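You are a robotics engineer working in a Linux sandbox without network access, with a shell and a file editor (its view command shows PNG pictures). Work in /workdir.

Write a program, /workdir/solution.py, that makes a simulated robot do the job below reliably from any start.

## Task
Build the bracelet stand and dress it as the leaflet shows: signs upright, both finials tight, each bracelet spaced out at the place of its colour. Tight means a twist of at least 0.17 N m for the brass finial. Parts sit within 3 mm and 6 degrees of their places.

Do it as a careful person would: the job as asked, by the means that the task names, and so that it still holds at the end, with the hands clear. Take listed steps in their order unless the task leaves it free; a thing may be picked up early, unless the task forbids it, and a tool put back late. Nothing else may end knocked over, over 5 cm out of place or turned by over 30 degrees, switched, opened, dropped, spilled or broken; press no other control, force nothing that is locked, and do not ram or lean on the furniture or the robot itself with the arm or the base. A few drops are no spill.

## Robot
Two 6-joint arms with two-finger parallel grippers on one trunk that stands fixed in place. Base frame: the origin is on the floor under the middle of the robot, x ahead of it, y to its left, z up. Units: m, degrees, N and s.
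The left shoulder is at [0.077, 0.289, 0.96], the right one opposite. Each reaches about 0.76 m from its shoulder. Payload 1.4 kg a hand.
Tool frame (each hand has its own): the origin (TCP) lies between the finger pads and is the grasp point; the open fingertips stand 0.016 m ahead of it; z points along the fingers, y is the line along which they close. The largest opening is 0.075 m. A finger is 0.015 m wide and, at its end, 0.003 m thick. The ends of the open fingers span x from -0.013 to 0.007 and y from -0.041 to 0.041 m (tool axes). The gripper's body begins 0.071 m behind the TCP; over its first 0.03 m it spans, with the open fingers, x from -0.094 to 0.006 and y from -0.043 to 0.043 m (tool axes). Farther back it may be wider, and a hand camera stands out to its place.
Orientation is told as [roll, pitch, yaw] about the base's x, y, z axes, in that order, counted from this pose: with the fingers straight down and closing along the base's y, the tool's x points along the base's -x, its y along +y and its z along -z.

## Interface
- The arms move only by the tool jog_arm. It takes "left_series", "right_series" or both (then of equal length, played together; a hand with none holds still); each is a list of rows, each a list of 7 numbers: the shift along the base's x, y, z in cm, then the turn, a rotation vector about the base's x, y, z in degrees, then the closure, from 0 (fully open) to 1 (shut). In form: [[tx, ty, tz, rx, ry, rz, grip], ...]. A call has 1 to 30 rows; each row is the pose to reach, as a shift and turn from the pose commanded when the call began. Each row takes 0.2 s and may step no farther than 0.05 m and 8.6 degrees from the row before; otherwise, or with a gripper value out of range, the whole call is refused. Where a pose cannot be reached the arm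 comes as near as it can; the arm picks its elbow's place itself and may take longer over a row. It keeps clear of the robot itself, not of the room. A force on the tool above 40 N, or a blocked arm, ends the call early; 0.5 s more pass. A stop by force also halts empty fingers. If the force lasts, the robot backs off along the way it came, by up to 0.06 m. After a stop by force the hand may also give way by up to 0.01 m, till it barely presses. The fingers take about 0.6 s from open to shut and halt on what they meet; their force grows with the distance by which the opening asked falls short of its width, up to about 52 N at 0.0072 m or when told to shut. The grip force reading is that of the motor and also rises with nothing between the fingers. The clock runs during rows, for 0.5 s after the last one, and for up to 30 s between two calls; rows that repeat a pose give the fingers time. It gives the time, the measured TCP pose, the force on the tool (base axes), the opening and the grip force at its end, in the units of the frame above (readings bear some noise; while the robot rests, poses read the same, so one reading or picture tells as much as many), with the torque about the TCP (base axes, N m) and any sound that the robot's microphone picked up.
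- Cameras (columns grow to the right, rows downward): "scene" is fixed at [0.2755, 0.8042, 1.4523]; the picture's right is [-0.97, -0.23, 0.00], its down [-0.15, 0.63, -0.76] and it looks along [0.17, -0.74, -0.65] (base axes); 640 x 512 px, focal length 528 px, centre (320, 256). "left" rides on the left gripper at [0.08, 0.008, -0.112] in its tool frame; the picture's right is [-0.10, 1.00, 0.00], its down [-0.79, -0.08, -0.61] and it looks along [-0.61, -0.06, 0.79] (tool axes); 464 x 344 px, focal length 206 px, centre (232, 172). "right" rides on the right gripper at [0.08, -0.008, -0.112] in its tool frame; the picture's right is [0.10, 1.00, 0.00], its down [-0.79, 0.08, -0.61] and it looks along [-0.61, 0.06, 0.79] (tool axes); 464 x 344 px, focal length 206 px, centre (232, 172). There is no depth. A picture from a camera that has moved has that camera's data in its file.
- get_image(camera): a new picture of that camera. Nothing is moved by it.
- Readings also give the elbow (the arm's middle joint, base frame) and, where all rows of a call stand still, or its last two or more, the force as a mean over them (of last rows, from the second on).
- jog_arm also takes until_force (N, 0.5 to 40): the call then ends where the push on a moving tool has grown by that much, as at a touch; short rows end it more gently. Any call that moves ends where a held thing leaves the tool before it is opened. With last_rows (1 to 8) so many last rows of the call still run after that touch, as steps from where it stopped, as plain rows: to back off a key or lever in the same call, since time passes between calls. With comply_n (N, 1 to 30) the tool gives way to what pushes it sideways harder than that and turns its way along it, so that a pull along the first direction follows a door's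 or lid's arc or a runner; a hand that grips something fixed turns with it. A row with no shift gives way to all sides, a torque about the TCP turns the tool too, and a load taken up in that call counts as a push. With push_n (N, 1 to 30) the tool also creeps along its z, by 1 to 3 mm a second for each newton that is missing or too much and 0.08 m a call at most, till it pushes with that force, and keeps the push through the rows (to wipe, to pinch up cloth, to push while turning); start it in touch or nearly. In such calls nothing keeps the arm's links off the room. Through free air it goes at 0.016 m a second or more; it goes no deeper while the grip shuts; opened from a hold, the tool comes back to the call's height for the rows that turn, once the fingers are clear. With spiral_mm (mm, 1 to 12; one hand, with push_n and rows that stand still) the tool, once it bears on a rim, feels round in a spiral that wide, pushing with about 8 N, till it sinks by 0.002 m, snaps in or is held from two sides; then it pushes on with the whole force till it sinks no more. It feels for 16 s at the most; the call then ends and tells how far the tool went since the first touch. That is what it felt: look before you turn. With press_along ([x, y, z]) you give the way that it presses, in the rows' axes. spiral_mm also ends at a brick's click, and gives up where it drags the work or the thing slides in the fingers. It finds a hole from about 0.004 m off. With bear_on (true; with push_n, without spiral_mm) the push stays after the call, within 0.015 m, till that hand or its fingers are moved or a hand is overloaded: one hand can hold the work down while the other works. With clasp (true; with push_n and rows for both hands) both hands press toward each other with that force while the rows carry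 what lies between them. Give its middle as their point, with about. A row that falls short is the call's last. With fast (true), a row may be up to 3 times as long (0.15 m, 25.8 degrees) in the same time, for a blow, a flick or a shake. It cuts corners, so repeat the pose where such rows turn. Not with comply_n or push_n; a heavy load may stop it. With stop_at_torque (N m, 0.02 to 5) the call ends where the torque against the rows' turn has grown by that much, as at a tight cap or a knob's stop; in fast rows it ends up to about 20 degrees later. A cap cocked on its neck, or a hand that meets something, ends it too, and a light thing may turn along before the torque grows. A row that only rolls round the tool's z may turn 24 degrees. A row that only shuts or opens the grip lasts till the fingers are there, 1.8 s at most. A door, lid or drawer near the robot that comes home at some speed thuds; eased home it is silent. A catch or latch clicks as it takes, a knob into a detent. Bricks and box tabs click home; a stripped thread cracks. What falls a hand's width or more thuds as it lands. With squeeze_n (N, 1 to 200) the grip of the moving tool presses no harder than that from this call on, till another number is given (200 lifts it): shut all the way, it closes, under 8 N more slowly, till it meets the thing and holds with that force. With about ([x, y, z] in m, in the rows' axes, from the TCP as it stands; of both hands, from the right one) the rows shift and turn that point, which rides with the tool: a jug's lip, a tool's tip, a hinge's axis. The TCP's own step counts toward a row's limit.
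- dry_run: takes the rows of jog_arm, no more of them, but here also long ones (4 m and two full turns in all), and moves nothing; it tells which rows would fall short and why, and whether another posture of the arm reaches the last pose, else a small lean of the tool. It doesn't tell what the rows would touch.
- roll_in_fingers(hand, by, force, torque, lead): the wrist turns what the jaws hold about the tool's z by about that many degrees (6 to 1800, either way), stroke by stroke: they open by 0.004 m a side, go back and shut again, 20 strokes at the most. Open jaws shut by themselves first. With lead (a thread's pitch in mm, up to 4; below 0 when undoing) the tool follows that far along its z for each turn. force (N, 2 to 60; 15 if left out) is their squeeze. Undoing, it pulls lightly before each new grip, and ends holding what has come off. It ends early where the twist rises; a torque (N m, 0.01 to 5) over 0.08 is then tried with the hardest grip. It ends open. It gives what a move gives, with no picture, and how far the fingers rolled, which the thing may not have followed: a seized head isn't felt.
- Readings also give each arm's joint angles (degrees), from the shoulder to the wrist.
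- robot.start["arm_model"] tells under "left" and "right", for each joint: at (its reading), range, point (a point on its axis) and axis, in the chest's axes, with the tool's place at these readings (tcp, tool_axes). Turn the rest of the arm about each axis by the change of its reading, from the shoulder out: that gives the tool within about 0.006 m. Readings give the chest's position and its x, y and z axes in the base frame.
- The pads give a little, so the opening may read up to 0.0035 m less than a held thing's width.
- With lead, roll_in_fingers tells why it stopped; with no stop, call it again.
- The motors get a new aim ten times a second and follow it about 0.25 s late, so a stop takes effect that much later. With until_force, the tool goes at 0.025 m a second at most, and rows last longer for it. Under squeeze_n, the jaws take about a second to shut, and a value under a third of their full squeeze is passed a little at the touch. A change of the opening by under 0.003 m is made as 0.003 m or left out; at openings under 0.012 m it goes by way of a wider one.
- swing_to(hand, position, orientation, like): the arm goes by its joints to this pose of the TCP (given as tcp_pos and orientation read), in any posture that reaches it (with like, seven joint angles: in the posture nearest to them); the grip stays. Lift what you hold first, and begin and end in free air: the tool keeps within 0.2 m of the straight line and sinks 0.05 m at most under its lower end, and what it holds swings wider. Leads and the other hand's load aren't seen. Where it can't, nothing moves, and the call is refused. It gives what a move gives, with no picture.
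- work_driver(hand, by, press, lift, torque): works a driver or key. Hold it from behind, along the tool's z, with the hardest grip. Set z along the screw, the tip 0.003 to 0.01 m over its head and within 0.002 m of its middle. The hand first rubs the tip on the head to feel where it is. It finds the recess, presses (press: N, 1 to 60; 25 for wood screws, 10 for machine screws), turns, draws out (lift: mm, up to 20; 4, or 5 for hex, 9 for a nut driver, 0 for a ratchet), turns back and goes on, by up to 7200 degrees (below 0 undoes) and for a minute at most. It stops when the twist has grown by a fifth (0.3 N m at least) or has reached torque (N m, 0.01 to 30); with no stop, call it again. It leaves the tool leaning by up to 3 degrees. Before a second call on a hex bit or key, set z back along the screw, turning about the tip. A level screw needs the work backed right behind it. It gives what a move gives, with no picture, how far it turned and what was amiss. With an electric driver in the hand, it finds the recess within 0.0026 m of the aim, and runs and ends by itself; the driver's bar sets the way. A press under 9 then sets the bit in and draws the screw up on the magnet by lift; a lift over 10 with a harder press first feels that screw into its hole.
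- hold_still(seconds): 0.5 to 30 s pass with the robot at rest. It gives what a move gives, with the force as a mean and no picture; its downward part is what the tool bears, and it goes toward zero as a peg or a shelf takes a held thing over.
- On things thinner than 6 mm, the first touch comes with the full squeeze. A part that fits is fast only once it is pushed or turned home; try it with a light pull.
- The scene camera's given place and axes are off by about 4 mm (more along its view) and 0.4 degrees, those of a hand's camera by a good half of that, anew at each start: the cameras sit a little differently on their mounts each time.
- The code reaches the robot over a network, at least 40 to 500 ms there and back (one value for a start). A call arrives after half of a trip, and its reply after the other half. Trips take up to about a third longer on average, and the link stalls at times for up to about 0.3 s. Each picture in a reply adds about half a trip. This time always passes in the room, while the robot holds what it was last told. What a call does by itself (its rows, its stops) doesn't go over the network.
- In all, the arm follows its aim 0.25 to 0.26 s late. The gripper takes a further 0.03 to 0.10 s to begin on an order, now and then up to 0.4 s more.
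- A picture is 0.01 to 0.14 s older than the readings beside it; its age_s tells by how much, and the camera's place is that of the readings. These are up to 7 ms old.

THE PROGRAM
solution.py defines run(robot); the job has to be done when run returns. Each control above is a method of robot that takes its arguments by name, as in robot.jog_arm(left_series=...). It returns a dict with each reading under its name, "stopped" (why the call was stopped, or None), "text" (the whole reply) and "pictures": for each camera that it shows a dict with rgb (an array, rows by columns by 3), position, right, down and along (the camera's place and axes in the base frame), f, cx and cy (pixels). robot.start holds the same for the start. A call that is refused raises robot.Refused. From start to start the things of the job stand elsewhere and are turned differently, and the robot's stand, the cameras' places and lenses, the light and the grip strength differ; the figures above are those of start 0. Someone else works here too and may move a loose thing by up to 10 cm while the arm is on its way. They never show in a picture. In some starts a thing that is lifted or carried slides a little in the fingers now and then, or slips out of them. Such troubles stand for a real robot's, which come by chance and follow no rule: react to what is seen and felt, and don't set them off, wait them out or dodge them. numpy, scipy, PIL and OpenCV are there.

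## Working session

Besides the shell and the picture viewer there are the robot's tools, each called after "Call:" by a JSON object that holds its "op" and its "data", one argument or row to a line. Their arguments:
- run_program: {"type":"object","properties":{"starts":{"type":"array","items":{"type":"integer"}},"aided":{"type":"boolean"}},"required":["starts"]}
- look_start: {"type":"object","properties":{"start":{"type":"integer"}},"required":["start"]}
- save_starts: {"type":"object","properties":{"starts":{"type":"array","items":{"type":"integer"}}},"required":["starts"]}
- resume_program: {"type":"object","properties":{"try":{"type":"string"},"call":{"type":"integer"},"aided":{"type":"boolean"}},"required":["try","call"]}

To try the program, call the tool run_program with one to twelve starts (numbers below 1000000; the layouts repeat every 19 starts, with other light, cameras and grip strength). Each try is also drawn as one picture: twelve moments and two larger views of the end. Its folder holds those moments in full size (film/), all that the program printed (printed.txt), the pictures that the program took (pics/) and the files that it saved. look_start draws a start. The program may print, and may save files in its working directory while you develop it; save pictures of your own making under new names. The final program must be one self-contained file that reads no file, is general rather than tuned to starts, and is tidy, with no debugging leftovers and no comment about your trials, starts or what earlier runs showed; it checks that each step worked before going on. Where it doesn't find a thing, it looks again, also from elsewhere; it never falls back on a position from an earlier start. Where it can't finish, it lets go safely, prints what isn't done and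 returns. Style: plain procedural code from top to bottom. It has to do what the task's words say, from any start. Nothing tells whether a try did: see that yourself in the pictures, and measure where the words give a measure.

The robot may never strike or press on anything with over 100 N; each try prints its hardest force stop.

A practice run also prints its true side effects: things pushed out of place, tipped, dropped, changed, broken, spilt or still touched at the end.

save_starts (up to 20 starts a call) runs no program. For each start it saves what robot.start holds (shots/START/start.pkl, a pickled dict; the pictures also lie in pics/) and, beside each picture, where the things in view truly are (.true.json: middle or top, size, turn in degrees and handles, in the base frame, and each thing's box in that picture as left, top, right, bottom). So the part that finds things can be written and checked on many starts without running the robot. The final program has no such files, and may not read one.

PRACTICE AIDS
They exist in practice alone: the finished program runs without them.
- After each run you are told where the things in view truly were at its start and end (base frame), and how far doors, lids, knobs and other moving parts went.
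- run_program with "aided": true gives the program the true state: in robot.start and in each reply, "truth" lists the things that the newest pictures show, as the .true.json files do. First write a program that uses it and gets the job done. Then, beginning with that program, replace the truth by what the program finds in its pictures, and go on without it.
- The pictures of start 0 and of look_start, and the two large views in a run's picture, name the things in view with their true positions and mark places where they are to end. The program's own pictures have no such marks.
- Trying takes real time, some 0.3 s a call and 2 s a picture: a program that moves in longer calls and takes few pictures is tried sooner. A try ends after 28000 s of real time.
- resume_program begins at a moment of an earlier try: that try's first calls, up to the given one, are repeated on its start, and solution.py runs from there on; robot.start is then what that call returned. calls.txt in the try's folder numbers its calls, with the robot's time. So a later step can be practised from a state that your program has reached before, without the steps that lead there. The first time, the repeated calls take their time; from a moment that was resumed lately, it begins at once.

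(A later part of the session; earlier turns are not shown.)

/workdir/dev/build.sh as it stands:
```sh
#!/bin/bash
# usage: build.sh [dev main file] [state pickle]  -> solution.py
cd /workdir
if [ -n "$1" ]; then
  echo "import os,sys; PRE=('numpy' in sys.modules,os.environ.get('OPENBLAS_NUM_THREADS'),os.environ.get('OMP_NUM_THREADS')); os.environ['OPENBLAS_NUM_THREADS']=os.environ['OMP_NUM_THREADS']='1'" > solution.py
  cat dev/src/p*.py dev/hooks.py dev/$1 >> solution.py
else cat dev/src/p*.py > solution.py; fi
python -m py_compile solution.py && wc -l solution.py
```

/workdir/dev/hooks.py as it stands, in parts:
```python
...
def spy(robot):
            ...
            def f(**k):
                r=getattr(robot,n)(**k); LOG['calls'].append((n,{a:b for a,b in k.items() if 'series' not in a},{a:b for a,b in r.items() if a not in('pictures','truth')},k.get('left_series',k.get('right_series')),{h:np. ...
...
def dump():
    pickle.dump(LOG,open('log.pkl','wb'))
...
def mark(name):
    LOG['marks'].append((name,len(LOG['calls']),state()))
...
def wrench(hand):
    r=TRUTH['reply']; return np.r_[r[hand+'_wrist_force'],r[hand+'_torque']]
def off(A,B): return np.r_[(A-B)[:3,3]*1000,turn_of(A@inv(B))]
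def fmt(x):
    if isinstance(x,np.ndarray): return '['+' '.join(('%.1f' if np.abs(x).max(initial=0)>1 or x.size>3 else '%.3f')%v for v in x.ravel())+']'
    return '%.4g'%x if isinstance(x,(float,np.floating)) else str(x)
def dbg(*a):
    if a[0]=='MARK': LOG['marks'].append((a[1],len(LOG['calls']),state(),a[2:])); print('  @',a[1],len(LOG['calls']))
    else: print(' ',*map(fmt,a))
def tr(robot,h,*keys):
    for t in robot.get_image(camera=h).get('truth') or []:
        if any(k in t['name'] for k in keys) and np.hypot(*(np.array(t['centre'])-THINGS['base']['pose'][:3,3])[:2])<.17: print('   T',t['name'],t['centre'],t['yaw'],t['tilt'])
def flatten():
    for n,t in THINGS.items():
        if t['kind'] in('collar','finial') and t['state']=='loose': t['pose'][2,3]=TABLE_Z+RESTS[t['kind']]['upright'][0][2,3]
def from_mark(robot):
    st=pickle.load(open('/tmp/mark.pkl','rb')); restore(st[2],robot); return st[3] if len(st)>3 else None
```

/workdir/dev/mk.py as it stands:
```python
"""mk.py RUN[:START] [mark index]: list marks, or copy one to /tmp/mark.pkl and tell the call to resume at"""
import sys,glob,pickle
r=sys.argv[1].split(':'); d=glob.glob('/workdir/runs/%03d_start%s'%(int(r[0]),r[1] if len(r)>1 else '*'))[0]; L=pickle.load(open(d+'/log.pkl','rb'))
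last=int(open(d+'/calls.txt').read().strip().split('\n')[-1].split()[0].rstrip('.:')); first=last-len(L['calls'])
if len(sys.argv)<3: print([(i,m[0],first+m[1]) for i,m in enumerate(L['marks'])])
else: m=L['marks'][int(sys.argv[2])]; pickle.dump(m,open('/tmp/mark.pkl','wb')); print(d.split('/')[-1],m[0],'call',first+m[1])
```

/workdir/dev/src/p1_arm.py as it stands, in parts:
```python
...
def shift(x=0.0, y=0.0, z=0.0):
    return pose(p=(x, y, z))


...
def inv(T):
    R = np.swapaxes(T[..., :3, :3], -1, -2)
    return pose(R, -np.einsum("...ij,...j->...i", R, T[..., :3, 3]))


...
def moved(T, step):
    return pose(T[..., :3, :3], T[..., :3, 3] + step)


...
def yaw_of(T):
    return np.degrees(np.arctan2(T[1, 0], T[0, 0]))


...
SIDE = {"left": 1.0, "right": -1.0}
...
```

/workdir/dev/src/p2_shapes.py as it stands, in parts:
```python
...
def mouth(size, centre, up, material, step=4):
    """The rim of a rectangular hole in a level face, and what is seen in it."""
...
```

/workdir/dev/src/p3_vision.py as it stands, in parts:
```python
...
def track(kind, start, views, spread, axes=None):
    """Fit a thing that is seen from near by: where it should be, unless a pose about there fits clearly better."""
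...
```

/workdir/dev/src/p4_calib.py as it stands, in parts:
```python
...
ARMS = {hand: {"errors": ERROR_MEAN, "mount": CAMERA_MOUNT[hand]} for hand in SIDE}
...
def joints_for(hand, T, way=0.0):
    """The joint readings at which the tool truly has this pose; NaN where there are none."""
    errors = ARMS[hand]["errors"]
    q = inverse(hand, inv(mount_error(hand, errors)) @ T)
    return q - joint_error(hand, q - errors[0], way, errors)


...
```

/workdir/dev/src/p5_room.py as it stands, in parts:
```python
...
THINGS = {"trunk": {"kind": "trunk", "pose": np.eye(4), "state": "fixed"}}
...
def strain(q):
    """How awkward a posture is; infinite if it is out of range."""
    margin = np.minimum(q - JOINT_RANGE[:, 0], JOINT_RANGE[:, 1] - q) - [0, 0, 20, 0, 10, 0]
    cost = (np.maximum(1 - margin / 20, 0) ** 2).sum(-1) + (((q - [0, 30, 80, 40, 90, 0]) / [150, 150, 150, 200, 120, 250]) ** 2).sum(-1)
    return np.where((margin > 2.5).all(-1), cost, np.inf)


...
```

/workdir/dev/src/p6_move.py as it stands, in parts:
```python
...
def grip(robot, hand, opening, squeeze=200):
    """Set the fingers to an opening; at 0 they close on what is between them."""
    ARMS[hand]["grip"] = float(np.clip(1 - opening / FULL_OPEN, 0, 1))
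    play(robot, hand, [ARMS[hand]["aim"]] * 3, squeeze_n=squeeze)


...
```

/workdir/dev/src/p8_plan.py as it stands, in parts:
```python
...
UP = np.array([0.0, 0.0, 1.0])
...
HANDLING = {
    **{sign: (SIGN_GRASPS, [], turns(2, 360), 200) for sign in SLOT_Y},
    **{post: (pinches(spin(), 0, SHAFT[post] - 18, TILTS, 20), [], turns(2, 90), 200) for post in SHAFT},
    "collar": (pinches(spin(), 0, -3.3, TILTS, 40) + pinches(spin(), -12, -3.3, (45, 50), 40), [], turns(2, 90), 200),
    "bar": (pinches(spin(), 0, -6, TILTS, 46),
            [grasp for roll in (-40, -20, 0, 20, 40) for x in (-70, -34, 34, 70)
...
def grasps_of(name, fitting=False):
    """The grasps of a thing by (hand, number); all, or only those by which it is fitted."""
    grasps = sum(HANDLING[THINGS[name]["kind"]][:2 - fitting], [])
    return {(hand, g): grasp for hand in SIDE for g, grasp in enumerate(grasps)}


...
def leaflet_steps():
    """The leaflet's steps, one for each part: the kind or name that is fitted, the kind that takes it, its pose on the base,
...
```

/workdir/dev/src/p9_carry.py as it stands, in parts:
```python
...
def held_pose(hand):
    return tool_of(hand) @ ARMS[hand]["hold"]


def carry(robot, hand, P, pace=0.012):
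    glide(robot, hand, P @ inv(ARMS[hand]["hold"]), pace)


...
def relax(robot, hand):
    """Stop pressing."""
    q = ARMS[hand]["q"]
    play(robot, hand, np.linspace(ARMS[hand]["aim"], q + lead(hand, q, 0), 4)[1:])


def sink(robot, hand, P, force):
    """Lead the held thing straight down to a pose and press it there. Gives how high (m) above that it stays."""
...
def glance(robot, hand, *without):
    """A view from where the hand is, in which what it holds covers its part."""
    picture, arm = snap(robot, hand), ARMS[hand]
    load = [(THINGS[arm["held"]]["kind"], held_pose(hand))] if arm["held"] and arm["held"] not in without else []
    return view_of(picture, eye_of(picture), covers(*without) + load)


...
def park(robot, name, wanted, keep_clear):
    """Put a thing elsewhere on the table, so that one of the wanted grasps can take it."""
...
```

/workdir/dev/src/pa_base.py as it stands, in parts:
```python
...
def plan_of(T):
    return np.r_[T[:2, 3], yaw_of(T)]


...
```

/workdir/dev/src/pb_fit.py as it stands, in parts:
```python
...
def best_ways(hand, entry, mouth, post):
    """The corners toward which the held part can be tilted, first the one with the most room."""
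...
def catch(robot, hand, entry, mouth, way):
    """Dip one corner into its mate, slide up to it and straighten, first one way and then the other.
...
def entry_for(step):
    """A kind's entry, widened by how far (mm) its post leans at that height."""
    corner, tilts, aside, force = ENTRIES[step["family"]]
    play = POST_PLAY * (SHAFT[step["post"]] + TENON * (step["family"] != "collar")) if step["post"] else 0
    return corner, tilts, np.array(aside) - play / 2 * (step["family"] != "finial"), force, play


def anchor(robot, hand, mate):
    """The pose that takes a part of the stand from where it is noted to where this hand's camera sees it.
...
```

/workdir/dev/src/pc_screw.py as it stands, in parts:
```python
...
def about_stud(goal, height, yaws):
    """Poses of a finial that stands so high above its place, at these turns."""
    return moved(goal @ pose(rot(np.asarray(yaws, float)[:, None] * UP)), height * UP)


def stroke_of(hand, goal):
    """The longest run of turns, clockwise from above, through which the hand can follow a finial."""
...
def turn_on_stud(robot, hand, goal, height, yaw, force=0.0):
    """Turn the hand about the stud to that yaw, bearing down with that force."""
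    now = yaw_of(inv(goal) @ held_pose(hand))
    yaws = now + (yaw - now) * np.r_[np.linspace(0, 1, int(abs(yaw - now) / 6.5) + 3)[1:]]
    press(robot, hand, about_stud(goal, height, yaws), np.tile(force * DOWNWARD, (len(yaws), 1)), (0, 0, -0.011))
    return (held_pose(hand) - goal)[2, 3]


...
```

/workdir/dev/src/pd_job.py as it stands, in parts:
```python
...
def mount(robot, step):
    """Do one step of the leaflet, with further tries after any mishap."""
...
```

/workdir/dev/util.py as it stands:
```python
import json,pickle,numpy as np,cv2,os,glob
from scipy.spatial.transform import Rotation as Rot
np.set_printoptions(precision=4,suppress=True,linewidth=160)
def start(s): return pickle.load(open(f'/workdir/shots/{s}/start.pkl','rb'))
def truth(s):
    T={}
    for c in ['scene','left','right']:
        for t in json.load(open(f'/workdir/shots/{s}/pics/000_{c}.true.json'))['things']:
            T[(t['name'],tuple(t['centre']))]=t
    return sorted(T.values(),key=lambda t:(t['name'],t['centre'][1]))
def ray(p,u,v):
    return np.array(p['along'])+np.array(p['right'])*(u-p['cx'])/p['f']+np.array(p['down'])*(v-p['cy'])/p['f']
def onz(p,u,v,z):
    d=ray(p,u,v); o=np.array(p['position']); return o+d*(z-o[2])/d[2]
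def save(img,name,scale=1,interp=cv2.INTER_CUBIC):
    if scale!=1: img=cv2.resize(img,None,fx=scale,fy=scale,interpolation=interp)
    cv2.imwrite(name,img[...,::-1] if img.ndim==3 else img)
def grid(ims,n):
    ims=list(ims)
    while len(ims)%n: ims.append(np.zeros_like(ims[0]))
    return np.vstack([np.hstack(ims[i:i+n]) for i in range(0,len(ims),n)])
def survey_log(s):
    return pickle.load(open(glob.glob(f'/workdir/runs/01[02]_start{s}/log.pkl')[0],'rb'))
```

```bash
cd /workdir; grep -E "RESULT|PAIR|  T |take|park|finial:" runs/047_start1/printed.txt | head -90
```

```text
PAIR finial 2 tall post
RESULT [-1  1  0] 4.5 5.7 None
RESULT out [4.1 0.4 9.6 0.2 -0.8 -0.3] [-4.4 -4.0 -7.5 0.1 -0.1 -0.0]
   T velvet bar [0.333, 0.013, 0.84] 92.0 0
   T velvet bar [0.432, 0.016, 0.927] 92.0 1
RESULT [-1 -1  0] 5.0 5.1 None
RESULT out [0.4 4.7 9.3 0.6 -0.6 0.4] [1.0 -0.3 -2.4 0.1 -0.1 -0.0]
   T velvet bar [0.333, 0.014, 0.84] 92.0 0
   T velvet bar [0.428, 0.02, 0.928] 92.0 1
RESULT [-1  1  0] 5.0 4.8 None
RESULT out [3.3 1.2 10.1 0.1 -0.8 -0.1] [-7.0 -5.9 -7.7 0.1 -0.1 0.0]
   T velvet bar [0.333, 0.013, 0.84] 92.0 0
   T velvet bar [0.431, 0.016, 0.929] 92.0 1
RESULT [-1 -1  0] 5.7 4.3 None
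RESULT out [2.4 4.1 9.9 0.9 -0.5 0.2] [-1.5 -2.3 -4.7 0.1 -0.1 0.0]
   T velvet bar [0.333, 0.014, 0.84] 92.0 0
   T velvet bar [0.429, 0.019, 0.929] 91.0 1
  park finial 2 right 0 upright [0.401 -0.425]
```

```bash
cd /workdir/dev
cat > ex19.py <<'E'
def screw_on(robot,hand,P,step,mate):
    arm=ARMS[hand]; entry,hover=entry_for(step),held_pose(hand); print('PAIR',arm['held'],step['post'])
    for attempt in range(4):
        goal=anchor(robot,hand,mate)@P; mouth=goal@shift(z=step['depth']); ways=best_ways(hand,entry,mouth,step['post']); way=ways[attempt%len(ways)]
        carry(robot,hand,mouth@shift(z=.004),.008)
        d=catch(robot,hand,entry,mouth,way); z=sink(robot,hand,goal,3) if d>.001 else 1
        print('RESULT',way,'%.1f %.1f'%(d*1000,z*1000),TRUTH['reply'].get('sound')); dbg('MARK','in',hand,goal)
        if .003<z<.008: break
        relax(robot,hand)
        carry(robot,hand,moved(held_pose(hand),(mouth-held_pose(hand))[2,3]*UP+.006*UP),.006); print('RESULT out',fmt(off(held_pose(hand),goal)),fmt(wrench(hand))); tr(robot,hand,'velvet')
        carry(robot,hand,hover)
    raise KeyError
def run(robot):
    robot=spy(robot); hand,P,back=from_mark(robot)
    for n,t in THINGS.items():
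        if t['kind']=='bar': t['pose']=moved(t['pose'],.002*UP)
    try:
        park(robot,'finial 2',{k:(0,None,None,g) for k,g in grasps_of('finial 2',True).items()},[plan_of(THINGS['base']['pose'])]); THINGS['finial 2']['state']='aside'
        flatten(); mount(robot,leaflet_steps()[9])
    except Exception: traceback.print_exc(limit=-2)
    dump()
E
./build.sh ex19.py
```

```text
2006 solution.py
```

Call:
{"op": "resume_program", "data": {
  "try": "037_start1",
  "call": 525
}}

```text
start 1: the program ran to its end; ended at 1488 s after 25 calls; force stops 0; side effects: bar finial low is still touched; picture: runs/048_start1/film.png
truly, at the start (base frame, m): weighted stand base middle [0.469, -0.025, 0.754], turned 80.0 degrees; short oak post middle [0.505, 0.2, 0.809], turned -90.0 degrees; square brass collar middle [0.582, 0.15, 0.744], turned 129.0 degrees; velvet bar middle [0.401, 0.306, 0.763], turned -90.0 degrees; tall oak post middle [0.505, 0.26, 0.852], turned -90.0 degrees; square brass collar middle [0.563, 0.307, 0.744], turned 179.0 degrees; velvet bar middle [0.39, -0.308, 0.763], turned -90.0 degrees; sign plate middle [0.51, -0.245, 0.773], turned -90.0 degrees; sign plate middle [0.55, -0.245, 0.773], turned -90.0 degrees; sign plate middle [0.47, -0.245, 0.773], turned -90.0 degrees; wide laced bracelet middle [0.276, -0.363, 0.778], turned -103.0 degrees; wide laced bracelet middle [0.251, 0.143, 0.75], turned 166.0 degrees; wide laced bracelet middle [0.297, 0.334, 0.778], turned -87.0 degrees; wide laced bracelet middle [0.285, -0.052, 0.75], turned -156.0 degrees; wide laced bracelet middle [0.299, 0.286, 0.778], turned -87.0 degrees; wide laced bracelet middle [0.264, 0.472, 0.75], turned 96.0 degrees
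truly, at the end (base frame, m): weighted stand base middle [0.363, 0.014, 0.754], turned -88.0 degrees; short oak post middle [0.333, 0.013, 0.809], turned -88.0 degrees; square brass collar middle [0.333, 0.013, 0.772], turned 92.0 degrees; velvet bar middle [0.333, 0.013, 0.84], turned 92.0 degrees; tall oak post middle [0.429, 0.016, 0.852], turned -88.0 degrees; square brass collar middle [0.429, 0.016, 0.772], turned -178.0 degrees; velvet bar middle [0.429, 0.015, 0.925], turned 92.0 degrees; sign plate middle [0.275, 0.075, 0.773], turned -89.0 degrees; sign plate middle [0.277, 0.011, 0.773], turned -89.0 degrees; sign plate middle [0.279, -0.053, 0.773], turned -88.0 degrees; wide laced bracelet middle [0.276, -0.363, 0.778], turned -103.0 degrees; wide laced bracelet middle [0.25, 0.145, 0.75], turned -26.0 degrees; wide laced bracelet middle [0.297, 0.334, 0.778], turned -87.0 degrees; wide laced bracelet middle [0.356, -0.523, 0.774], turned -158.0 degrees; wide laced bracelet middle [0.299, 0.286, 0.778], turned -87.0 degrees; wide laced bracelet middle [0.264, 0.472, 0.75], turned 96.0 degrees
  park finial 2 right 0 upright [0.401 -0.425]
  down [-3.4 1.9 0.5 0.2 0.9 0.4]
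  take finial 1 right [0.617 -0.314 0.751] tool z [0.342 0.018 -0.940]
  seen [-1.1 0.0 -0.0 -0.0 0.0 -0.1] 0.5424
  seen [-1.0 -0.3 -0.1 0.0 -0.0 -0.1] 0.5609
  at [-0.6 -0.5 2.2 -0.1 0.1 0.1]
  width 0.0238 0.024
  hold [-0.7 -0.0 -0.3 0.0 0.0 -0.0] 0.5084 0.3875 0.0238
  @ hover finial 17
PAIR finial 1 short post
  hold [-0.5 -0.0 -0.6 0.0 -0.1 -0.0] 0.5422 0.3236 0.0238
  base [0.2 0.5 0.4 0.0 -0.0 0.2] 0.7458
  mate [-0.3 0.5 0.4 -0.6 -0.1 0.0] 0.7237
  ways [1.2 inf 1.3 1.2]
  catch [1.000 1.000] [0.9 2.5 2.0]
     .. [0.3 1.5 -1.5] [-11.2 11.1 0.2]
     .. [-6.2 -5.2 -1.7] [-11.1 10.9 0.1]
     .. [-6.4 -7.9 -2.4] [-11.7 0.1 -0.1]
     .. [-3.4 -3.0 -4.7] [-0.496 0.147 -0.271]
  sunk [0.9 -1.2 5.2 0.1 -0.5 -0.3]
RESULT [1 1 0] 4.7 5.2 None
  @ in 25
Traceback (most recent call last):
  File "solution.py", line 1912, in deliver
    if not {"bracelet": thread, "finial": screw_on}.get(step["family"], insert)(robot, hand, P, step, mate):
           ~~~~~~~~~~~~~~~~~~~~~~~~~~~~~~~~~~~~~~~~~~~~~~~~~~~~~~~~~~~~~~~~~~~~^^^^^^^^^^^^^^^^^^^^^^^^^^^^
  File "solution.py", line 1997, in screw_on
    raise KeyError
KeyError
```

```bash
cd /workdir/dev; export OMP_NUM_THREADS=1 OPENBLAS_NUM_THREADS=1
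cat > fin3.py <<'E'
from lib import *
W=pickle.load(open('worlds.pkl','rb'))
for s in range(19):
    T=truth(s); f=lambda k:[(round(t['centre'][0]*1000),round(t['centre'][1]*1000)) for t in T if k in t['name']]
    print(s,'bars',f('velvet'),'collars',f('collar'),'fin',[tuple(np.round(t['pose'][:2,3]*1000).astype(int).tolist()) for t in W[s][2]['things'].values() if t['kind']=='finial'],{tuple(t['size']) for t in T if 'velvet' in t['name'] or 'collar' in t['name']})
E
python fin3.py
```

```text
0 bars [(502, -278), (489, 331)] collars [(349, 79), (734, 279)] fin [(522, -440), (730, -309)] {(0.25, 0.046, 0.046), (0.04, 0.04, 0.009)}
1 bars [(390, -308), (401, 306)] collars [(582, 150), (563, 307)] fin [(617, -314), (580, -416)] {(0.25, 0.046, 0.046), (0.04, 0.04, 0.009)}
2 bars [(402, -306), (627, 359)] collars [(694, 235), (547, 467)] fin [(620, -319), (669, -396)] {(0.25, 0.046, 0.046), (0.04, 0.04, 0.009)}
3 bars [(492, -127), (424, 280)] collars [(652, 275), (724, 613)] fin [(561, -255), (476, -342)] {(0.25, 0.046, 0.046), (0.04, 0.04, 0.009)}
4 bars [(361, -432), (420, 368)] collars [(689, 288), (602, 448)] fin [(556, -439), (462, -271)] {(0.25, 0.046, 0.046), (0.04, 0.04, 0.009)}
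5 bars [(399, -253), (367, 341)] collars [(435, 439), (649, 455)] fin [(611, -274), (479, -447)] {(0.25, 0.046, 0.046), (0.04, 0.04, 0.009)}
6 bars [(445, -198), (471, 376)] collars [(651, 461), (493, 637)] fin [(610, -229), (594, -298)] {(0.25, 0.046, 0.046), (0.04, 0.04, 0.009)}
7 bars [(488, -464), (600, 371)] collars [(447, 148), (354, 451)] fin [(383, -305), (355, -456)] {(0.25, 0.046, 0.046), (0.04, 0.04, 0.009)}
8 bars [(458, -223), (456, 333)] collars [(655, 244), (521, 557)] fin [(721, -301), (618, -309)] {(0.25, 0.046, 0.046), (0.04, 0.04, 0.009)}
9 bars [(540, -187), (371, 417)] collars [(345, 211), (538, 313)] fin [(382, -396), (328, -509)] {(0.25, 0.046, 0.046), (0.04, 0.04, 0.009)}
10 bars [(455, -321), (649, 14)] collars [(472, 117), (443, 450)] fin [(541, -427), (510, -551)] {(0.25, 0.046, 0.046), (0.04, 0.04, 0.009)}
11 bars [(457, -215), (574, 528)] collars [(691, 242), (464, 305)] fin [(559, -231), (618, -215)] {(0.25, 0.046, 0.046), (0.04, 0.04, 0.009)}
12 bars [(483, -177), (553, 404)] collars [(756, 316), (630, 508)] fin [(548, -357), (582, -259)] {(0.25, 0.046, 0.046), (0.04, 0.04, 0.009)}
13 bars [(444, -348), (643, 275)] collars [(482, 308), (725, 489)] fin [(553, -295), (704, -258)] {(0.25, 0.046, 0.046), (0.04, 0.04, 0.009)}
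14 bars [(382, -334), (414, 377)] collars [(527, 123), (617, 362)] fin [(501, -382), (306, -515)] {(0.25, 0.046, 0.046), (0.04, 0.04, 0.009)}
15 bars [(413, -214), (400, 379)] collars [(595, 199), (631, 423)] fin [(424, -396), (481, -427)] {(0.25, 0.046, 0.046), (0.04, 0.04, 0.009)}
16 bars [(599, -370), (631, 44)] collars [(425, 263), (676, 394)] fin [(514, -289), (440, -400)] {(0.25, 0.046, 0.046), (0.04, 0.04, 0.009)}
17 bars [(510, -279), (484, 409)] collars [(670, 40), (552, 323)] fin [(619, -350), (683, -412)] {(0.25, 0.046, 0.046), (0.04, 0.04, 0.009)}
18 bars [(423, -312), (463, 364)] collars [(663, 233), (698, 395)] fin [(555, -379), (621, -332)] {(0.25, 0.046, 0.046), (0.04, 0.04, 0.009)}
```

```bash
cd /workdir/dev; python mk.py 48 -1; cat > ex19.py <<'E'
def run(robot):
    robot=spy(robot); hand,goal=from_mark(robot); arm=ARMS[hand]
    def show(*a):
        print(*a,fmt(off(held_pose(hand),goal)),'%.3f'%wrench(hand)[5],TRUTH['reply'].get('sound') or '',arm['width'])
    def seez():
        v=glance(robot,hand,arm['held'],'bar 1','bar 2','short post'); B,m=track('bar',goal@shift(z=-.034),[v],[2,2,1,1,1,4])
        F,mm=max((track('finial',B@shift(z=.034+z),[v],[.4,.4,1.5,.3,.3,.1]) for z in (0,.002,.004,.006)),key=lambda f:f[1]); print('  SEE %.2f'%((inv(B)@F)[2,3]*1000-34),'%.2f %.2f'%(m,mm),'%.1f'%yaw_of(inv(goal)@B))
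    try:
        yaws=stroke_of(hand,goal); print(yaws[[0,-1]]); y=0; z=.005
        for k in range(16):
            while y>yaws[-1]:
                y=max(y-55,yaws[-1]); turn_on_stud(robot,hand,goal,z,y,1); lag=yaw_of(inv(goal)@held_pose(hand))-y; show('turn',y,'lag %.2f'%lag)
                if lag>.9: dbg('MARK','tight',hand,goal,z); raise KeyError
            relax(robot,hand); grip(robot,hand,.04); y=yaws[0]; z=max(z-.0005,0); turn_on_stud(robot,hand,goal,z-.001,y); seez(); dbg('MARK','open',hand,goal,z); grip(robot,hand,0,12); show('grip')
    except Exception: traceback.print_exc(limit=-2)
    dump()
E
./build.sh ex19.py
```

```text
048_start1 in call 550
2001 solution.py
```

Call:
{"op": "resume_program", "data": {
  "try": "048_start1",
  "call": 550
}}

```text
start 1: the program ran to its end; ended at 1804 s after 109 calls; force stops 0; side effects: bar finial low is still touched; picture: runs/049_start1/film.png
truly, at the start (base frame, m): weighted stand base middle [0.469, -0.025, 0.754], turned 80.0 degrees; short oak post middle [0.505, 0.2, 0.809], turned -90.0 degrees; square brass collar middle [0.582, 0.15, 0.744], turned 129.0 degrees; velvet bar middle [0.401, 0.306, 0.763], turned -90.0 degrees; tall oak post middle [0.505, 0.26, 0.852], turned -90.0 degrees; square brass collar middle [0.563, 0.307, 0.744], turned 179.0 degrees; velvet bar middle [0.39, -0.308, 0.763], turned -90.0 degrees; sign plate middle [0.51, -0.245, 0.773], turned -90.0 degrees; sign plate middle [0.55, -0.245, 0.773], turned -90.0 degrees; sign plate middle [0.47, -0.245, 0.773], turned -90.0 degrees; wide laced bracelet middle [0.276, -0.363, 0.778], turned -103.0 degrees; wide laced bracelet middle [0.251, 0.143, 0.75], turned 166.0 degrees; wide laced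 bracelet middle [0.297, 0.334, 0.778], turned -87.0 degrees; wide laced bracelet middle [0.285, -0.052, 0.75], turned -156.0 degrees; wide laced bracelet middle [0.299, 0.286, 0.778], turned -87.0 degrees; wide laced bracelet middle [0.264, 0.472, 0.75], turned 96.0 degrees
truly, at the end (base frame, m): weighted stand base middle [0.363, 0.014, 0.754], turned -88.0 degrees; short oak post middle [0.333, 0.013, 0.809], turned -91.0 degrees; square brass collar middle [0.333, 0.013, 0.772], turned 91.0 degrees; velvet bar middle [0.332, 0.012, 0.84], turned 89.0 degrees; tall oak post middle [0.429, 0.016, 0.852], turned -88.0 degrees; square brass collar middle [0.428, 0.016, 0.772], turned -178.0 degrees; velvet bar middle [0.429, 0.015, 0.925], turned 92.0 degrees; sign plate middle [0.275, 0.075, 0.773], turned -89.0 degrees; sign plate middle [0.277, 0.011, 0.773], turned -89.0 degrees; sign plate middle [0.279, -0.053, 0.773], turned -88.0 degrees; wide laced bracelet middle [0.276, -0.363, 0.778], turned -103.0 degrees; wide laced bracelet middle [0.25, 0.145, 0.75], turned 97.0 degrees; wide laced bracelet middle [0.297, 0.334, 0.778], turned -87.0 degrees; wide laced bracelet middle [0.299, 0.286, 0.778], turned -87.0 degrees; wide laced bracelet middle [0.264, 0.472, 0.75], turned 96.0 degrees; wide laced bracelet middle [0.251, -0.183, 0.75], turned -106.0 degrees
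2 -0.2 0.2] 0.070  0.024
turn -55 lag 0.31 [1.5 0.9 3.2 0.4 -0.6 -54.7] 0.070  0.024
turn -105 lag 0.33 [1.5 1.1 3.2 0.5 -1.4 -104.7] 0.080  0.024
  SEE 2.61 -0.00 0.27 -0.4
  @ open 47
grip [0.2 2.2 2.3 -0.2 1.0 109.8] -0.020  0.0243
turn 55 lag 0.46 [1.1 1.4 1.6 0.0 0.7 55.5] 0.030  0.0243
turn 0 lag 0.34 [0.8 1.3 1.8 0.0 -0.2 0.3] 0.070  0.0243
turn -55 lag -0.01 [1.1 1.3 1.7 0.1 -0.8 -55.0] 0.030  0.0243
turn -105 lag 0.06 [1.4 -0.1 1.5 0.6 -1.2 -104.9] 0.010  0.0243
  SEE 1.21 -0.03 0.26 -0.1
  @ open 57
grip [-0.6 0.5 2.0 -0.3 1.2 110.0] 0.030  0.0245
turn 55 lag 0.39 [0.0 1.3 1.5 -0.1 0.5 55.4] 0.040  0.0245
turn 0 lag 0.30 [0.8 1.5 1.5 0.3 -0.2 0.3] 0.030  0.0245
turn -55 lag 0.21 [1.1 1.6 1.5 0.5 -1.0 -54.8] 0.070  0.0245
turn -105 lag 0.16 [1.7 1.3 1.5 0.6 -1.6 -104.8] 0.040  0.0245
  SEE 2.19 -0.01 0.19 0.3
  @ open 67
grip [-1.8 0.8 1.0 -0.2 0.9 109.7] -0.010  0.0245
turn 55 lag 0.35 [0.2 2.0 0.7 0.2 0.3 55.3] 0.090  0.0245
turn 0 lag 0.27 [1.2 1.8 0.6 0.2 -0.2 0.3] 0.050  0.0245
turn -55 lag 0.28 [2.2 0.9 0.9 0.4 -0.9 -54.7] 0.040  0.0245
turn -105 lag 0.09 [1.7 0.1 0.6 0.7 -1.6 -104.9] 0.040  0.0245
  SEE 6.09 0.01 0.13 -0.4
  @ open 77
grip [-1.5 1.1 0.6 -0.1 1.1 109.9] 0.040  0.0245
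turn 55 lag 0.28 [0.1 2.4 0.4 -0.0 0.4 55.3] 0.030  0.0245
turn 0 lag 0.34 [1.1 2.0 0.3 0.3 -0.4 0.3] 0.060  0.0245
turn -55 lag 0.02 [1.8 1.1 0.4 0.6 -1.1 -55.0] 0.040  0.0245
turn -105 lag -0.04 [2.2 -0.1 0.0 0.6 -1.5 -105.0] 0.000  0.0245
  SEE 5.90 0.02 -0.01 -1.0
  @ open 87
grip [-0.2 1.6 -0.2 -0.2 1.0 109.8] 0.020  0.0245
turn 55 lag 0.37 [0.3 1.7 -0.5 0.1 0.1 55.4] 0.050  0.0245
turn 0 lag 0.20 [1.3 1.0 -0.5 -0.0 -0.2 0.2] 0.080  0.0245
turn -55 lag 0.29 [1.3 1.2 -0.6 0.1 -1.0 -54.7] 0.050  0.0245
turn -105 lag 0.13 [1.3 0.3 -0.7 0.5 -1.5 -104.9] 0.050  0.0245
  SEE -0.40 0.01 0.01 0.9
  @ open 97
grip [-0.8 1.6 -0.2 -0.4 1.0 109.9] -0.020  0.0243
turn 55 lag 0.42 [0.2 2.4 -0.7 -0.1 0.6 55.4] 0.020  0.0243
turn 0 lag 0.30 [1.3 1.8 -0.8 0.2 -0.4 0.3] 0.070  0.0243
turn -55 lag 0.78 [2.3 0.5 -0.7 0.3 -1.4 -54.2] 0.180  0.0248
turn -105 lag 0.70 [1.3 0.6 -0.8 0.1 -1.6 -104.3] 0.150  0.024
  SEE -0.33 -0.00 -0.05 -0.6
  @ open 107
grip [-1.0 2.6 -1.2 -0.3 0.9 109.9] 0.010  0.024
turn 55 lag 0.94 [0.4 2.6 -1.7 -0.0 0.1 55.9] 0.120  0.0245
  @ tight 109
Traceback (most recent call last):
  File "solution.py", line 1998, in run
    if lag>.9: dbg('MARK','tight',hand,goal,z); raise KeyError
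                                                ^^^^^^^^^^^^^^
KeyError
```

```bash
cd /workdir; grep -E "SEE" runs/049_start1/printed.txt
```

```text
  SEE 5.87 0.01 0.42 0.2
  SEE 4.83 0.02 0.36 -0.5
  SEE 4.10 -0.01 0.22 -0.0
  SEE 3.53 -0.00 0.26 1.0
  SEE 2.61 -0.00 0.27 -0.4
  SEE 1.21 -0.03 0.26 -0.1
  SEE 2.19 -0.01 0.19 0.3
  SEE 6.09 0.01 0.13 -0.4
  SEE 5.90 0.02 -0.01 -1.0
  SEE -0.40 0.01 0.01 0.9
  SEE -0.33 -0.00 -0.05 -0.6
```

```bash
cd /workdir/dev; python mk.py 49 -1; cat > ex19.py <<'E'
def run(robot):
    robot=spy(robot); hand,goal,z=from_mark(robot); arm=ARMS[hand]
    def show(*a):
        print(*a,fmt(off(held_pose(hand),goal)),'%.3f'%wrench(hand)[5],TRUTH['reply'].get('sound') or '',arm['width'],TRUTH['reply'][hand+'_grasp_force'])
    try:
        for sq in (12,20,28,36,45,200):
            relax(robot,hand); grip(robot,hand,.04); turn_on_stud(robot,hand,goal,0,60); grip(robot,hand,0,sq); show('grip',sq)
            for y in (50,40,30,10,-10,-30):
                turn_on_stud(robot,hand,goal,0,y,1); lag=yaw_of(inv(goal)@held_pose(hand))-y; show('  turn',y,'lag %.2f'%lag)
            tr(robot,hand,'velvet','base')
    except Exception: traceback.print_exc(limit=-2)
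    dump()
E
./build.sh ex19.py
```

```text
049_start1 tight call 659
1997 solution.py
```

Call:
{"op": "resume_program", "data": {
  "try": "049_start1",
  "call": 659,
  "aided": true
}}

```text
start 1: the program ran to its end; ended at 1939 s after 66 calls; force stops 0; side effects: bar finial low is still touched; picture: runs/050_start1/film.png
truly, at the start (base frame, m): weighted stand base middle [0.469, -0.025, 0.754], turned 80.0 degrees; short oak post middle [0.505, 0.2, 0.809], turned -90.0 degrees; square brass collar middle [0.582, 0.15, 0.744], turned 129.0 degrees; velvet bar middle [0.401, 0.306, 0.763], turned -90.0 degrees; tall oak post middle [0.505, 0.26, 0.852], turned -90.0 degrees; square brass collar middle [0.563, 0.307, 0.744], turned 179.0 degrees; velvet bar middle [0.39, -0.308, 0.763], turned -90.0 degrees; sign plate middle [0.51, -0.245, 0.773], turned -90.0 degrees; sign plate middle [0.55, -0.245, 0.773], turned -90.0 degrees; sign plate middle [0.47, -0.245, 0.773], turned -90.0 degrees; wide laced bracelet middle [0.276, -0.363, 0.778], turned -103.0 degrees; wide laced bracelet middle [0.251, 0.143, 0.75], turned 166.0 degrees; wide laced bracelet middle [0.297, 0.334, 0.778], turned -87.0 degrees; wide laced bracelet middle [0.285, -0.052, 0.75], turned -156.0 degrees; wide laced bracelet middle [0.299, 0.286, 0.778], turned -87.0 degrees; wide laced bracelet middle [0.264, 0.472, 0.75], turned 96.0 degrees
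truly, at the end (base frame, m): weighted stand base middle [0.363, 0.014, 0.754], turned -88.0 degrees; short oak post middle [0.332, 0.013, 0.809], turned -91.0 degrees; square brass collar middle [0.333, 0.013, 0.772], turned 91.0 degrees; velvet bar middle [0.331, 0.013, 0.84], turned 88.0 degrees; tall oak post middle [0.429, 0.016, 0.852], turned -88.0 degrees; square brass collar middle [0.428, 0.016, 0.772], turned -178.0 degrees; velvet bar middle [0.429, 0.015, 0.925], turned 92.0 degrees; sign plate middle [0.275, 0.075, 0.773], turned -89.0 degrees; sign plate middle [0.277, 0.011, 0.773], turned -89.0 degrees; sign plate middle [0.279, -0.053, 0.773], turned -89.0 degrees; wide laced bracelet middle [0.276, -0.363, 0.778], turned -103.0 degrees; wide laced bracelet middle [0.25, 0.146, 0.75], turned 103.0 degrees; wide laced bracelet middle [0.297, 0.334, 0.778], turned -87.0 degrees; wide laced bracelet middle [0.299, 0.286, 0.778], turned -87.0 degrees; wide laced bracelet middle [0.264, 0.472, 0.75], turned 96.0 degrees; wide laced bracelet middle [0.251, -0.183, 0.75], turned -106.0 degrees
1, 0.013, 0.84] 89.0 1
   T velvet bar [0.429, 0.015, 0.925] 92.0 0
grip 28 [-0.9 2.0 -0.0 0.1 0.6 60.0] -0.010  0.0243 26.9
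  turn 50 lag 1.04 [0.8 2.5 -0.7 -0.2 0.0 51.0] 0.110  0.0243 26.5
  turn 40 lag 0.61 [0.4 1.6 -0.8 0.1 -0.0 40.6] 0.140  0.024 24.0
  turn 30 lag 1.92 [0.9 2.8 -1.0 -0.3 -0.6 31.9] 0.330  0.024 24.0
  turn 10 lag 0.03 [1.3 1.6 -0.8 -0.1 -0.3 10.0] 0.020  0.024 23.7
  turn -10 lag 1.16 [1.0 -0.0 -1.0 -0.5 -0.6 -8.8] 0.210  0.0245 26.6
  turn -30 lag 1.78 [2.6 1.8 0.0 -0.3 -0.8 -28.2] 0.340  0.024 23.8
   T weighted stand base [0.363, 0.014, 0.754] -88.0 0
   T velvet bar [0.331, 0.013, 0.84] 88.0 1
   T velvet bar [0.429, 0.015, 0.925] 92.0 0
grip 36 [-0.7 2.4 0.1 -0.2 0.4 59.9] 0.000  0.024 31.9
  turn 50 lag 1.53 [0.8 2.4 -0.5 -0.2 -0.3 51.5] 0.260  0.0243 33.2
  turn 40 lag 0.67 [1.0 2.0 -0.5 -0.1 -0.1 40.7] 0.170  0.024 32.0
  turn 30 lag 1.82 [1.1 2.1 -0.4 -0.4 -0.5 31.8] 0.310  0.0238 30.6
  turn 10 lag 0.69 [2.1 1.5 -0.6 -0.1 -0.4 10.7] 0.130  0.024 31.9
  turn -10 lag 1.72 [1.7 2.1 -0.5 -0.3 -0.9 -8.3] 0.270  0.0243 32.6
  turn -30 lag 1.45 [2.5 1.3 -0.5 -0.2 -1.0 -28.5] 0.300  0.0238 30.3
   T weighted stand base [0.363, 0.014, 0.754] -88.0 0
   T velvet bar [0.331, 0.013, 0.84] 88.0 1
   T velvet bar [0.429, 0.015, 0.925] 92.0 0
grip 45 [-0.9 1.8 -0.5 0.0 0.4 59.8] -0.020  0.0238 41.3
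  turn 50 lag 2.53 [0.1 1.5 -1.1 -0.3 -0.5 52.5] 0.460  0.024 42.3
  turn 40 lag 1.37 [1.5 2.1 -1.0 -0.2 -0.3 41.4] 0.240  0.024 43.6
  turn 30 lag 1.30 [1.4 1.8 -1.1 -0.2 -0.1 31.3] 0.240  0.0238 41.2
  turn 10 lag 1.62 [2.2 1.6 -1.3 -0.4 -0.7 11.6] 0.310  0.0243 43.6
  turn -10 lag 2.89 [2.8 1.7 -0.8 -0.3 -1.0 -7.1] 0.500  0.0238 41.6
  turn -30 lag 0.55 [1.7 1.3 -0.5 0.0 -0.9 -29.4] 0.100  0.0238 41.7
   T weighted stand base [0.363, 0.014, 0.754] -88.0 0
   T velvet bar [0.331, 0.013, 0.84] 89.0 1
   T velvet bar [0.429, 0.015, 0.925] 92.0 0
grip 200 [-0.7 1.8 -0.4 -0.1 0.4 59.9] 0.010  0.0235 54.4
  turn 50 lag 2.81 [0.7 1.5 -1.1 -0.5 -0.2 52.8] 0.530  0.0235 53.8
  turn 40 lag 3.04 [1.3 2.7 -1.0 -0.3 -0.3 43.0] 0.550  0.024 53.8
  turn 30 lag 1.42 [1.8 2.7 -0.9 -0.1 -0.4 31.4] 0.270  0.024 54.2
  turn 10 lag 3.15 [2.2 2.2 -1.1 -0.5 -0.8 13.2] 0.560  0.024 54.3
  turn -10 lag 1.89 [2.0 1.8 -1.1 -0.2 -0.7 -8.1] 0.360  0.0235 53.3
  turn -30 lag 1.41 [1.0 1.1 -0.8 -0.2 -0.8 -28.6] 0.260  0.024 54.0
   T weighted stand base [0.363, 0.014, 0.754] -88.0 0
   T velvet bar [0.331, 0.013, 0.84] 88.0 1
   T velvet bar [0.429, 0.015, 0.925] 92.0 0
```

```bash
cd /workdir; cut -c1-90 runs/050_start1/printed.txt | grep -v 0.925 | head -36
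```

```text
grip 12 [-1.1 0.5 -0.6 0.2 0.4 60.0] -0.030  0.0248 13.3
  turn 50 lag 0.11 [1.2 0.9 -1.0 -0.2 0.2 50.1] 0.040  0.0243 11.4
  turn 40 lag 0.90 [1.5 1.8 -1.1 -0.1 -0.3 40.9] 0.150  0.0243 11.0
  turn 30 lag 0.80 [1.9 2.5 -0.9 0.1 0.0 30.8] 0.110  0.0245 13.3
  turn 10 lag 1.16 [0.7 1.2 -1.0 -0.4 -0.2 11.2] 0.260  0.0243 11.4
  turn -10 lag 0.36 [0.5 0.3 -1.1 -0.4 -0.3 -9.6] 0.030  0.0245 12.1
  turn -30 lag 0.68 [1.4 1.4 -0.9 0.0 -0.8 -29.3] 0.170  0.0245 12.9
   T weighted stand base [0.363, 0.014, 0.754] -88.0 0
   T velvet bar [0.331, 0.013, 0.84] 89.0 1
grip 20 [-1.3 2.4 -0.5 0.1 0.6 60.0] 0.010  0.0245 16.4
  turn 50 lag 0.37 [0.2 1.2 -0.9 -0.2 0.1 50.4] 0.040  0.0243 16.5
  turn 40 lag 1.31 [0.5 2.0 -1.2 -0.3 -0.2 41.3] 0.190  0.024 16.5
  turn 30 lag 1.19 [1.0 2.4 -1.1 -0.2 -0.1 31.2] 0.250  0.0245 18.5
  turn 10 lag 0.49 [1.3 1.6 -0.9 -0.3 -0.2 10.5] 0.110  0.024 15.8
  turn -10 lag 0.53 [0.8 1.1 -1.1 -0.3 -0.5 -9.5] 0.080  0.0245 18.5
  turn -30 lag 0.88 [1.4 1.2 -0.6 -0.3 -0.8 -29.1] 0.170  0.0245 18.6
   T weighted stand base [0.363, 0.014, 0.754] -88.0 0
   T velvet bar [0.331, 0.013, 0.84] 89.0 1
grip 28 [-0.9 2.0 -0.0 0.1 0.6 60.0] -0.010  0.0243 26.9
  turn 50 lag 1.04 [0.8 2.5 -0.7 -0.2 0.0 51.0] 0.110  0.0243 26.5
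  turn 40 lag 0.61 [0.4 1.6 -0.8 0.1 -0.0 40.6] 0.140  0.024 24.0
  turn 30 lag 1.92 [0.9 2.8 -1.0 -0.3 -0.6 31.9] 0.330  0.024 24.0
  turn 10 lag 0.03 [1.3 1.6 -0.8 -0.1 -0.3 10.0] 0.020  0.024 23.7
  turn -10 lag 1.16 [1.0 -0.0 -1.0 -0.5 -0.6 -8.8] 0.210  0.0245 26.6
  turn -30 lag 1.78 [2.6 1.8 0.0 -0.3 -0.8 -28.2] 0.340  0.024 23.8
   T weighted stand base [0.363, 0.014, 0.754] -88.0 0
   T velvet bar [0.331, 0.013, 0.84] 88.0 1
grip 36 [-0.7 2.4 0.1 -0.2 0.4 59.9] 0.000  0.024 31.9
  turn 50 lag 1.53 [0.8 2.4 -0.5 -0.2 -0.3 51.5] 0.260  0.0243 33.2
  turn 40 lag 0.67 [1.0 2.0 -0.5 -0.1 -0.1 40.7] 0.170  0.024 32.0
  turn 30 lag 1.82 [1.1 2.1 -0.4 -0.4 -0.5 31.8] 0.310  0.0238 30.6
  turn 10 lag 0.69 [2.1 1.5 -0.6 -0.1 -0.4 10.7] 0.130  0.024 31.9
  turn -10 lag 1.72 [1.7 2.1 -0.5 -0.3 -0.9 -8.3] 0.270  0.0243 32.6
  turn -30 lag 1.45 [2.5 1.3 -0.5 -0.2 -1.0 -28.5] 0.300  0.0238 30.3
   T weighted stand base [0.363, 0.014, 0.754] -88.0 0
   T velvet bar [0.331, 0.013, 0.84] 88.0 1
```

```bash
cd /workdir/dev; export OMP_NUM_THREADS=1 OPENBLAS_NUM_THREADS=1
cat > fin3.py <<'E'
from lib import *
st=pickle.load(open('/tmp/mark.pkl','rb'))[2]; THINGS.update(st['things'])
for h in SIDE: ARMS[h].update(st['arms'][h])
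for dx in (0,.04):
 for i in (9,10):
  goal=moved(THINGS['base']['pose']@leaflet_steps()[i]['place'],[dx,0,0])
  for hand in SIDE:
    o=[]
    for G,w,c in HANDLING['finial'][0]:
        yaws=np.arange(-180,181,5)+(30 if hand=='right' else -30); q=joints_for(hand,about_stud(goal,.004,yaws-yaw_of(goal))@G); o.append([5*int((strain(q)<l).sum()) for l in (1.1,1.6)])
    print(dx,i,hand,o)
E
python fin3.py
```

```text
0 9 left [[105, 105], [130, 130], [175, 175], [240, 240], [235, 235], [215, 225], [205, 210], [185, 195], [175, 185]]
0 9 right [[110, 115], [125, 125], [190, 190], [240, 240], [230, 230], [220, 220], [205, 210], [190, 200], [180, 180]]
0 10 left [[45, 45], [25, 30], [0, 5], [0, 0], [0, 0], [110, 110], [140, 140], [150, 150], [150, 150]]
0 10 right [[45, 50], [35, 35], [0, 15], [0, 0], [0, 0], [115, 115], [140, 145], [145, 145], [150, 155]]
0.04 9 left [[95, 95], [105, 105], [125, 125], [245, 245], [230, 235], [215, 225], [195, 205], [185, 190], [175, 180]]
0.04 9 right [[100, 100], [105, 105], [140, 140], [240, 240], [230, 230], [215, 225], [200, 205], [185, 195], [175, 180]]
0.04 10 left [[25, 30], [0, 15], [0, 0], [0, 0], [0, 0], [25, 45], [115, 115], [135, 135], [140, 145]]
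0.04 10 right [[30, 30], [5, 20], [0, 0], [0, 0], [0, 0], [0, 0], [110, 110], [130, 130], [140, 140]]
```

```bash
cd /workdir; ls start0/pics shots | head -30; cat start0/pics/000_scene.json; ls shots/0/* | head; python -c "
import json,glob
f=glob.glob('shots/0/pics/*scene*true.json')[0]; d=json.load(open(f)); print(type(d), d.keys() if isinstance(d,dict) else len(d)); print(json.dumps(d)[:1500])"; cat dev/leaf3.py | head -50
```

```text
shots:
0
1
10
11
12
13
14
15
16
17
18
2
3
4
5
6
7
8
9

start0/pics:
000_left.json
000_left.png
000_right.json
000_right.png
000_scene.json
000_scene.png
{"position": [0.2755, 0.8042, 1.4523], "right": [-0.9735, -0.2289, 0.0], "down": [-0.1479, 0.6291, -0.7631], "along": [0.1746, -0.7428, -0.6463], "f": 528.5, "cx": 320.0, "cy": 256.0, "age_s": 0.065}shots/0/start.pkl

shots/0/pics:
000_left.json
000_left.png
000_left.true.json
000_right.json
000_right.png
000_right.true.json
000_scene.json
<class 'dict'> dict_keys(['time_s', 'things'])
{"time_s": 0.0, "things": [{"name": "weighted stand base", "centre": [0.494, -0.024, 0.754], "size": [0.204, 0.208, 0.028], "yaw": -90.0, "tilt": 0, "foot_top_z": [0.74, 0.768], "box": [243, 203, 365, 288]}, {"name": "short oak post", "centre": [0.605, 0.15, 0.809], "size": [0.02, 0.02, 0.127], "yaw": -90.0, "tilt": 0, "foot_top_z": [0.746, 0.873], "box": [215, 240, 233, 288]}, {"name": "square brass collar", "centre": [0.349, 0.079, 0.744], "size": [0.04, 0.04, 0.009], "yaw": -104.0, "tilt": 0, "foot_top_z": [0.74, 0.749], "box": [353, 279, 381, 302]}, {"name": "velvet bar", "centre": [0.489, 0.331, 0.763], "size": [0.25, 0.046, 0.046], "yaw": 101.0, "tilt": 0, "foot_top_z": [0.74, 0.786], "box": [227, 309, 276, 456]}, {"name": "tall oak post", "centre": [0.605, 0.21, 0.852], "size": [0.02, 0.02, 0.212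], "yaw": -90.0, "tilt": 0, "foot_top_z": [0.746, 0.958], "box": [194, 220, 221, 311]}, {"name": "square brass collar", "centre": [0.734, 0.279, 0.744], "size": [0.04, 0.04, 0.009], "yaw": -11.0, "tilt": 0, "foot_top_z": [0.74, 0.749], "box": [114, 319, 149, 345]}, {"name": "velvet bar", "centre": [0.502, -0.278, 0.763], "size": [0.25, 0.046, 0.046], "yaw": 101.0, "tilt": 0, "foot_top_z": [0.74, 0.786], "box": [319, 143, 339, 211]}, {"name": "sign plate", "centre": [0.61, -0.295, 0.773], "size": [0.054, 0.004, 0.054], "yaw": -90.0, "tilt": 0, "foot_top_z": [0.746, 0.8], "box": [284, 148, 292, 173]}, {"name": "sign plate", "centre": [0.65, -0.295, 0.773], "size": [0.054, 0.004, 
from lib import *
ims=[]
for s in (0,9,13):
    TABLE[:]=[[.1,-.8],[1,.8]]
    V,B,F2=cal_views(s); G=chart(V,(.1,-.8),(1.1,.8)); find_table(G); print(TABLE.ravel())
    row=[]
    for lv in (0,3,14,26):
        L=layer(G,lv); im=np.stack([L[MATERIAL['paper']],L[MATERIAL['table']],L[MATERIAL['grey']]],-1); row.append((np.clip(im,0,1)*255).astype(np.uint8)[::-1,::-1])
    ims+=row
save(grid(ims,4),'/tmp/o.png')
```

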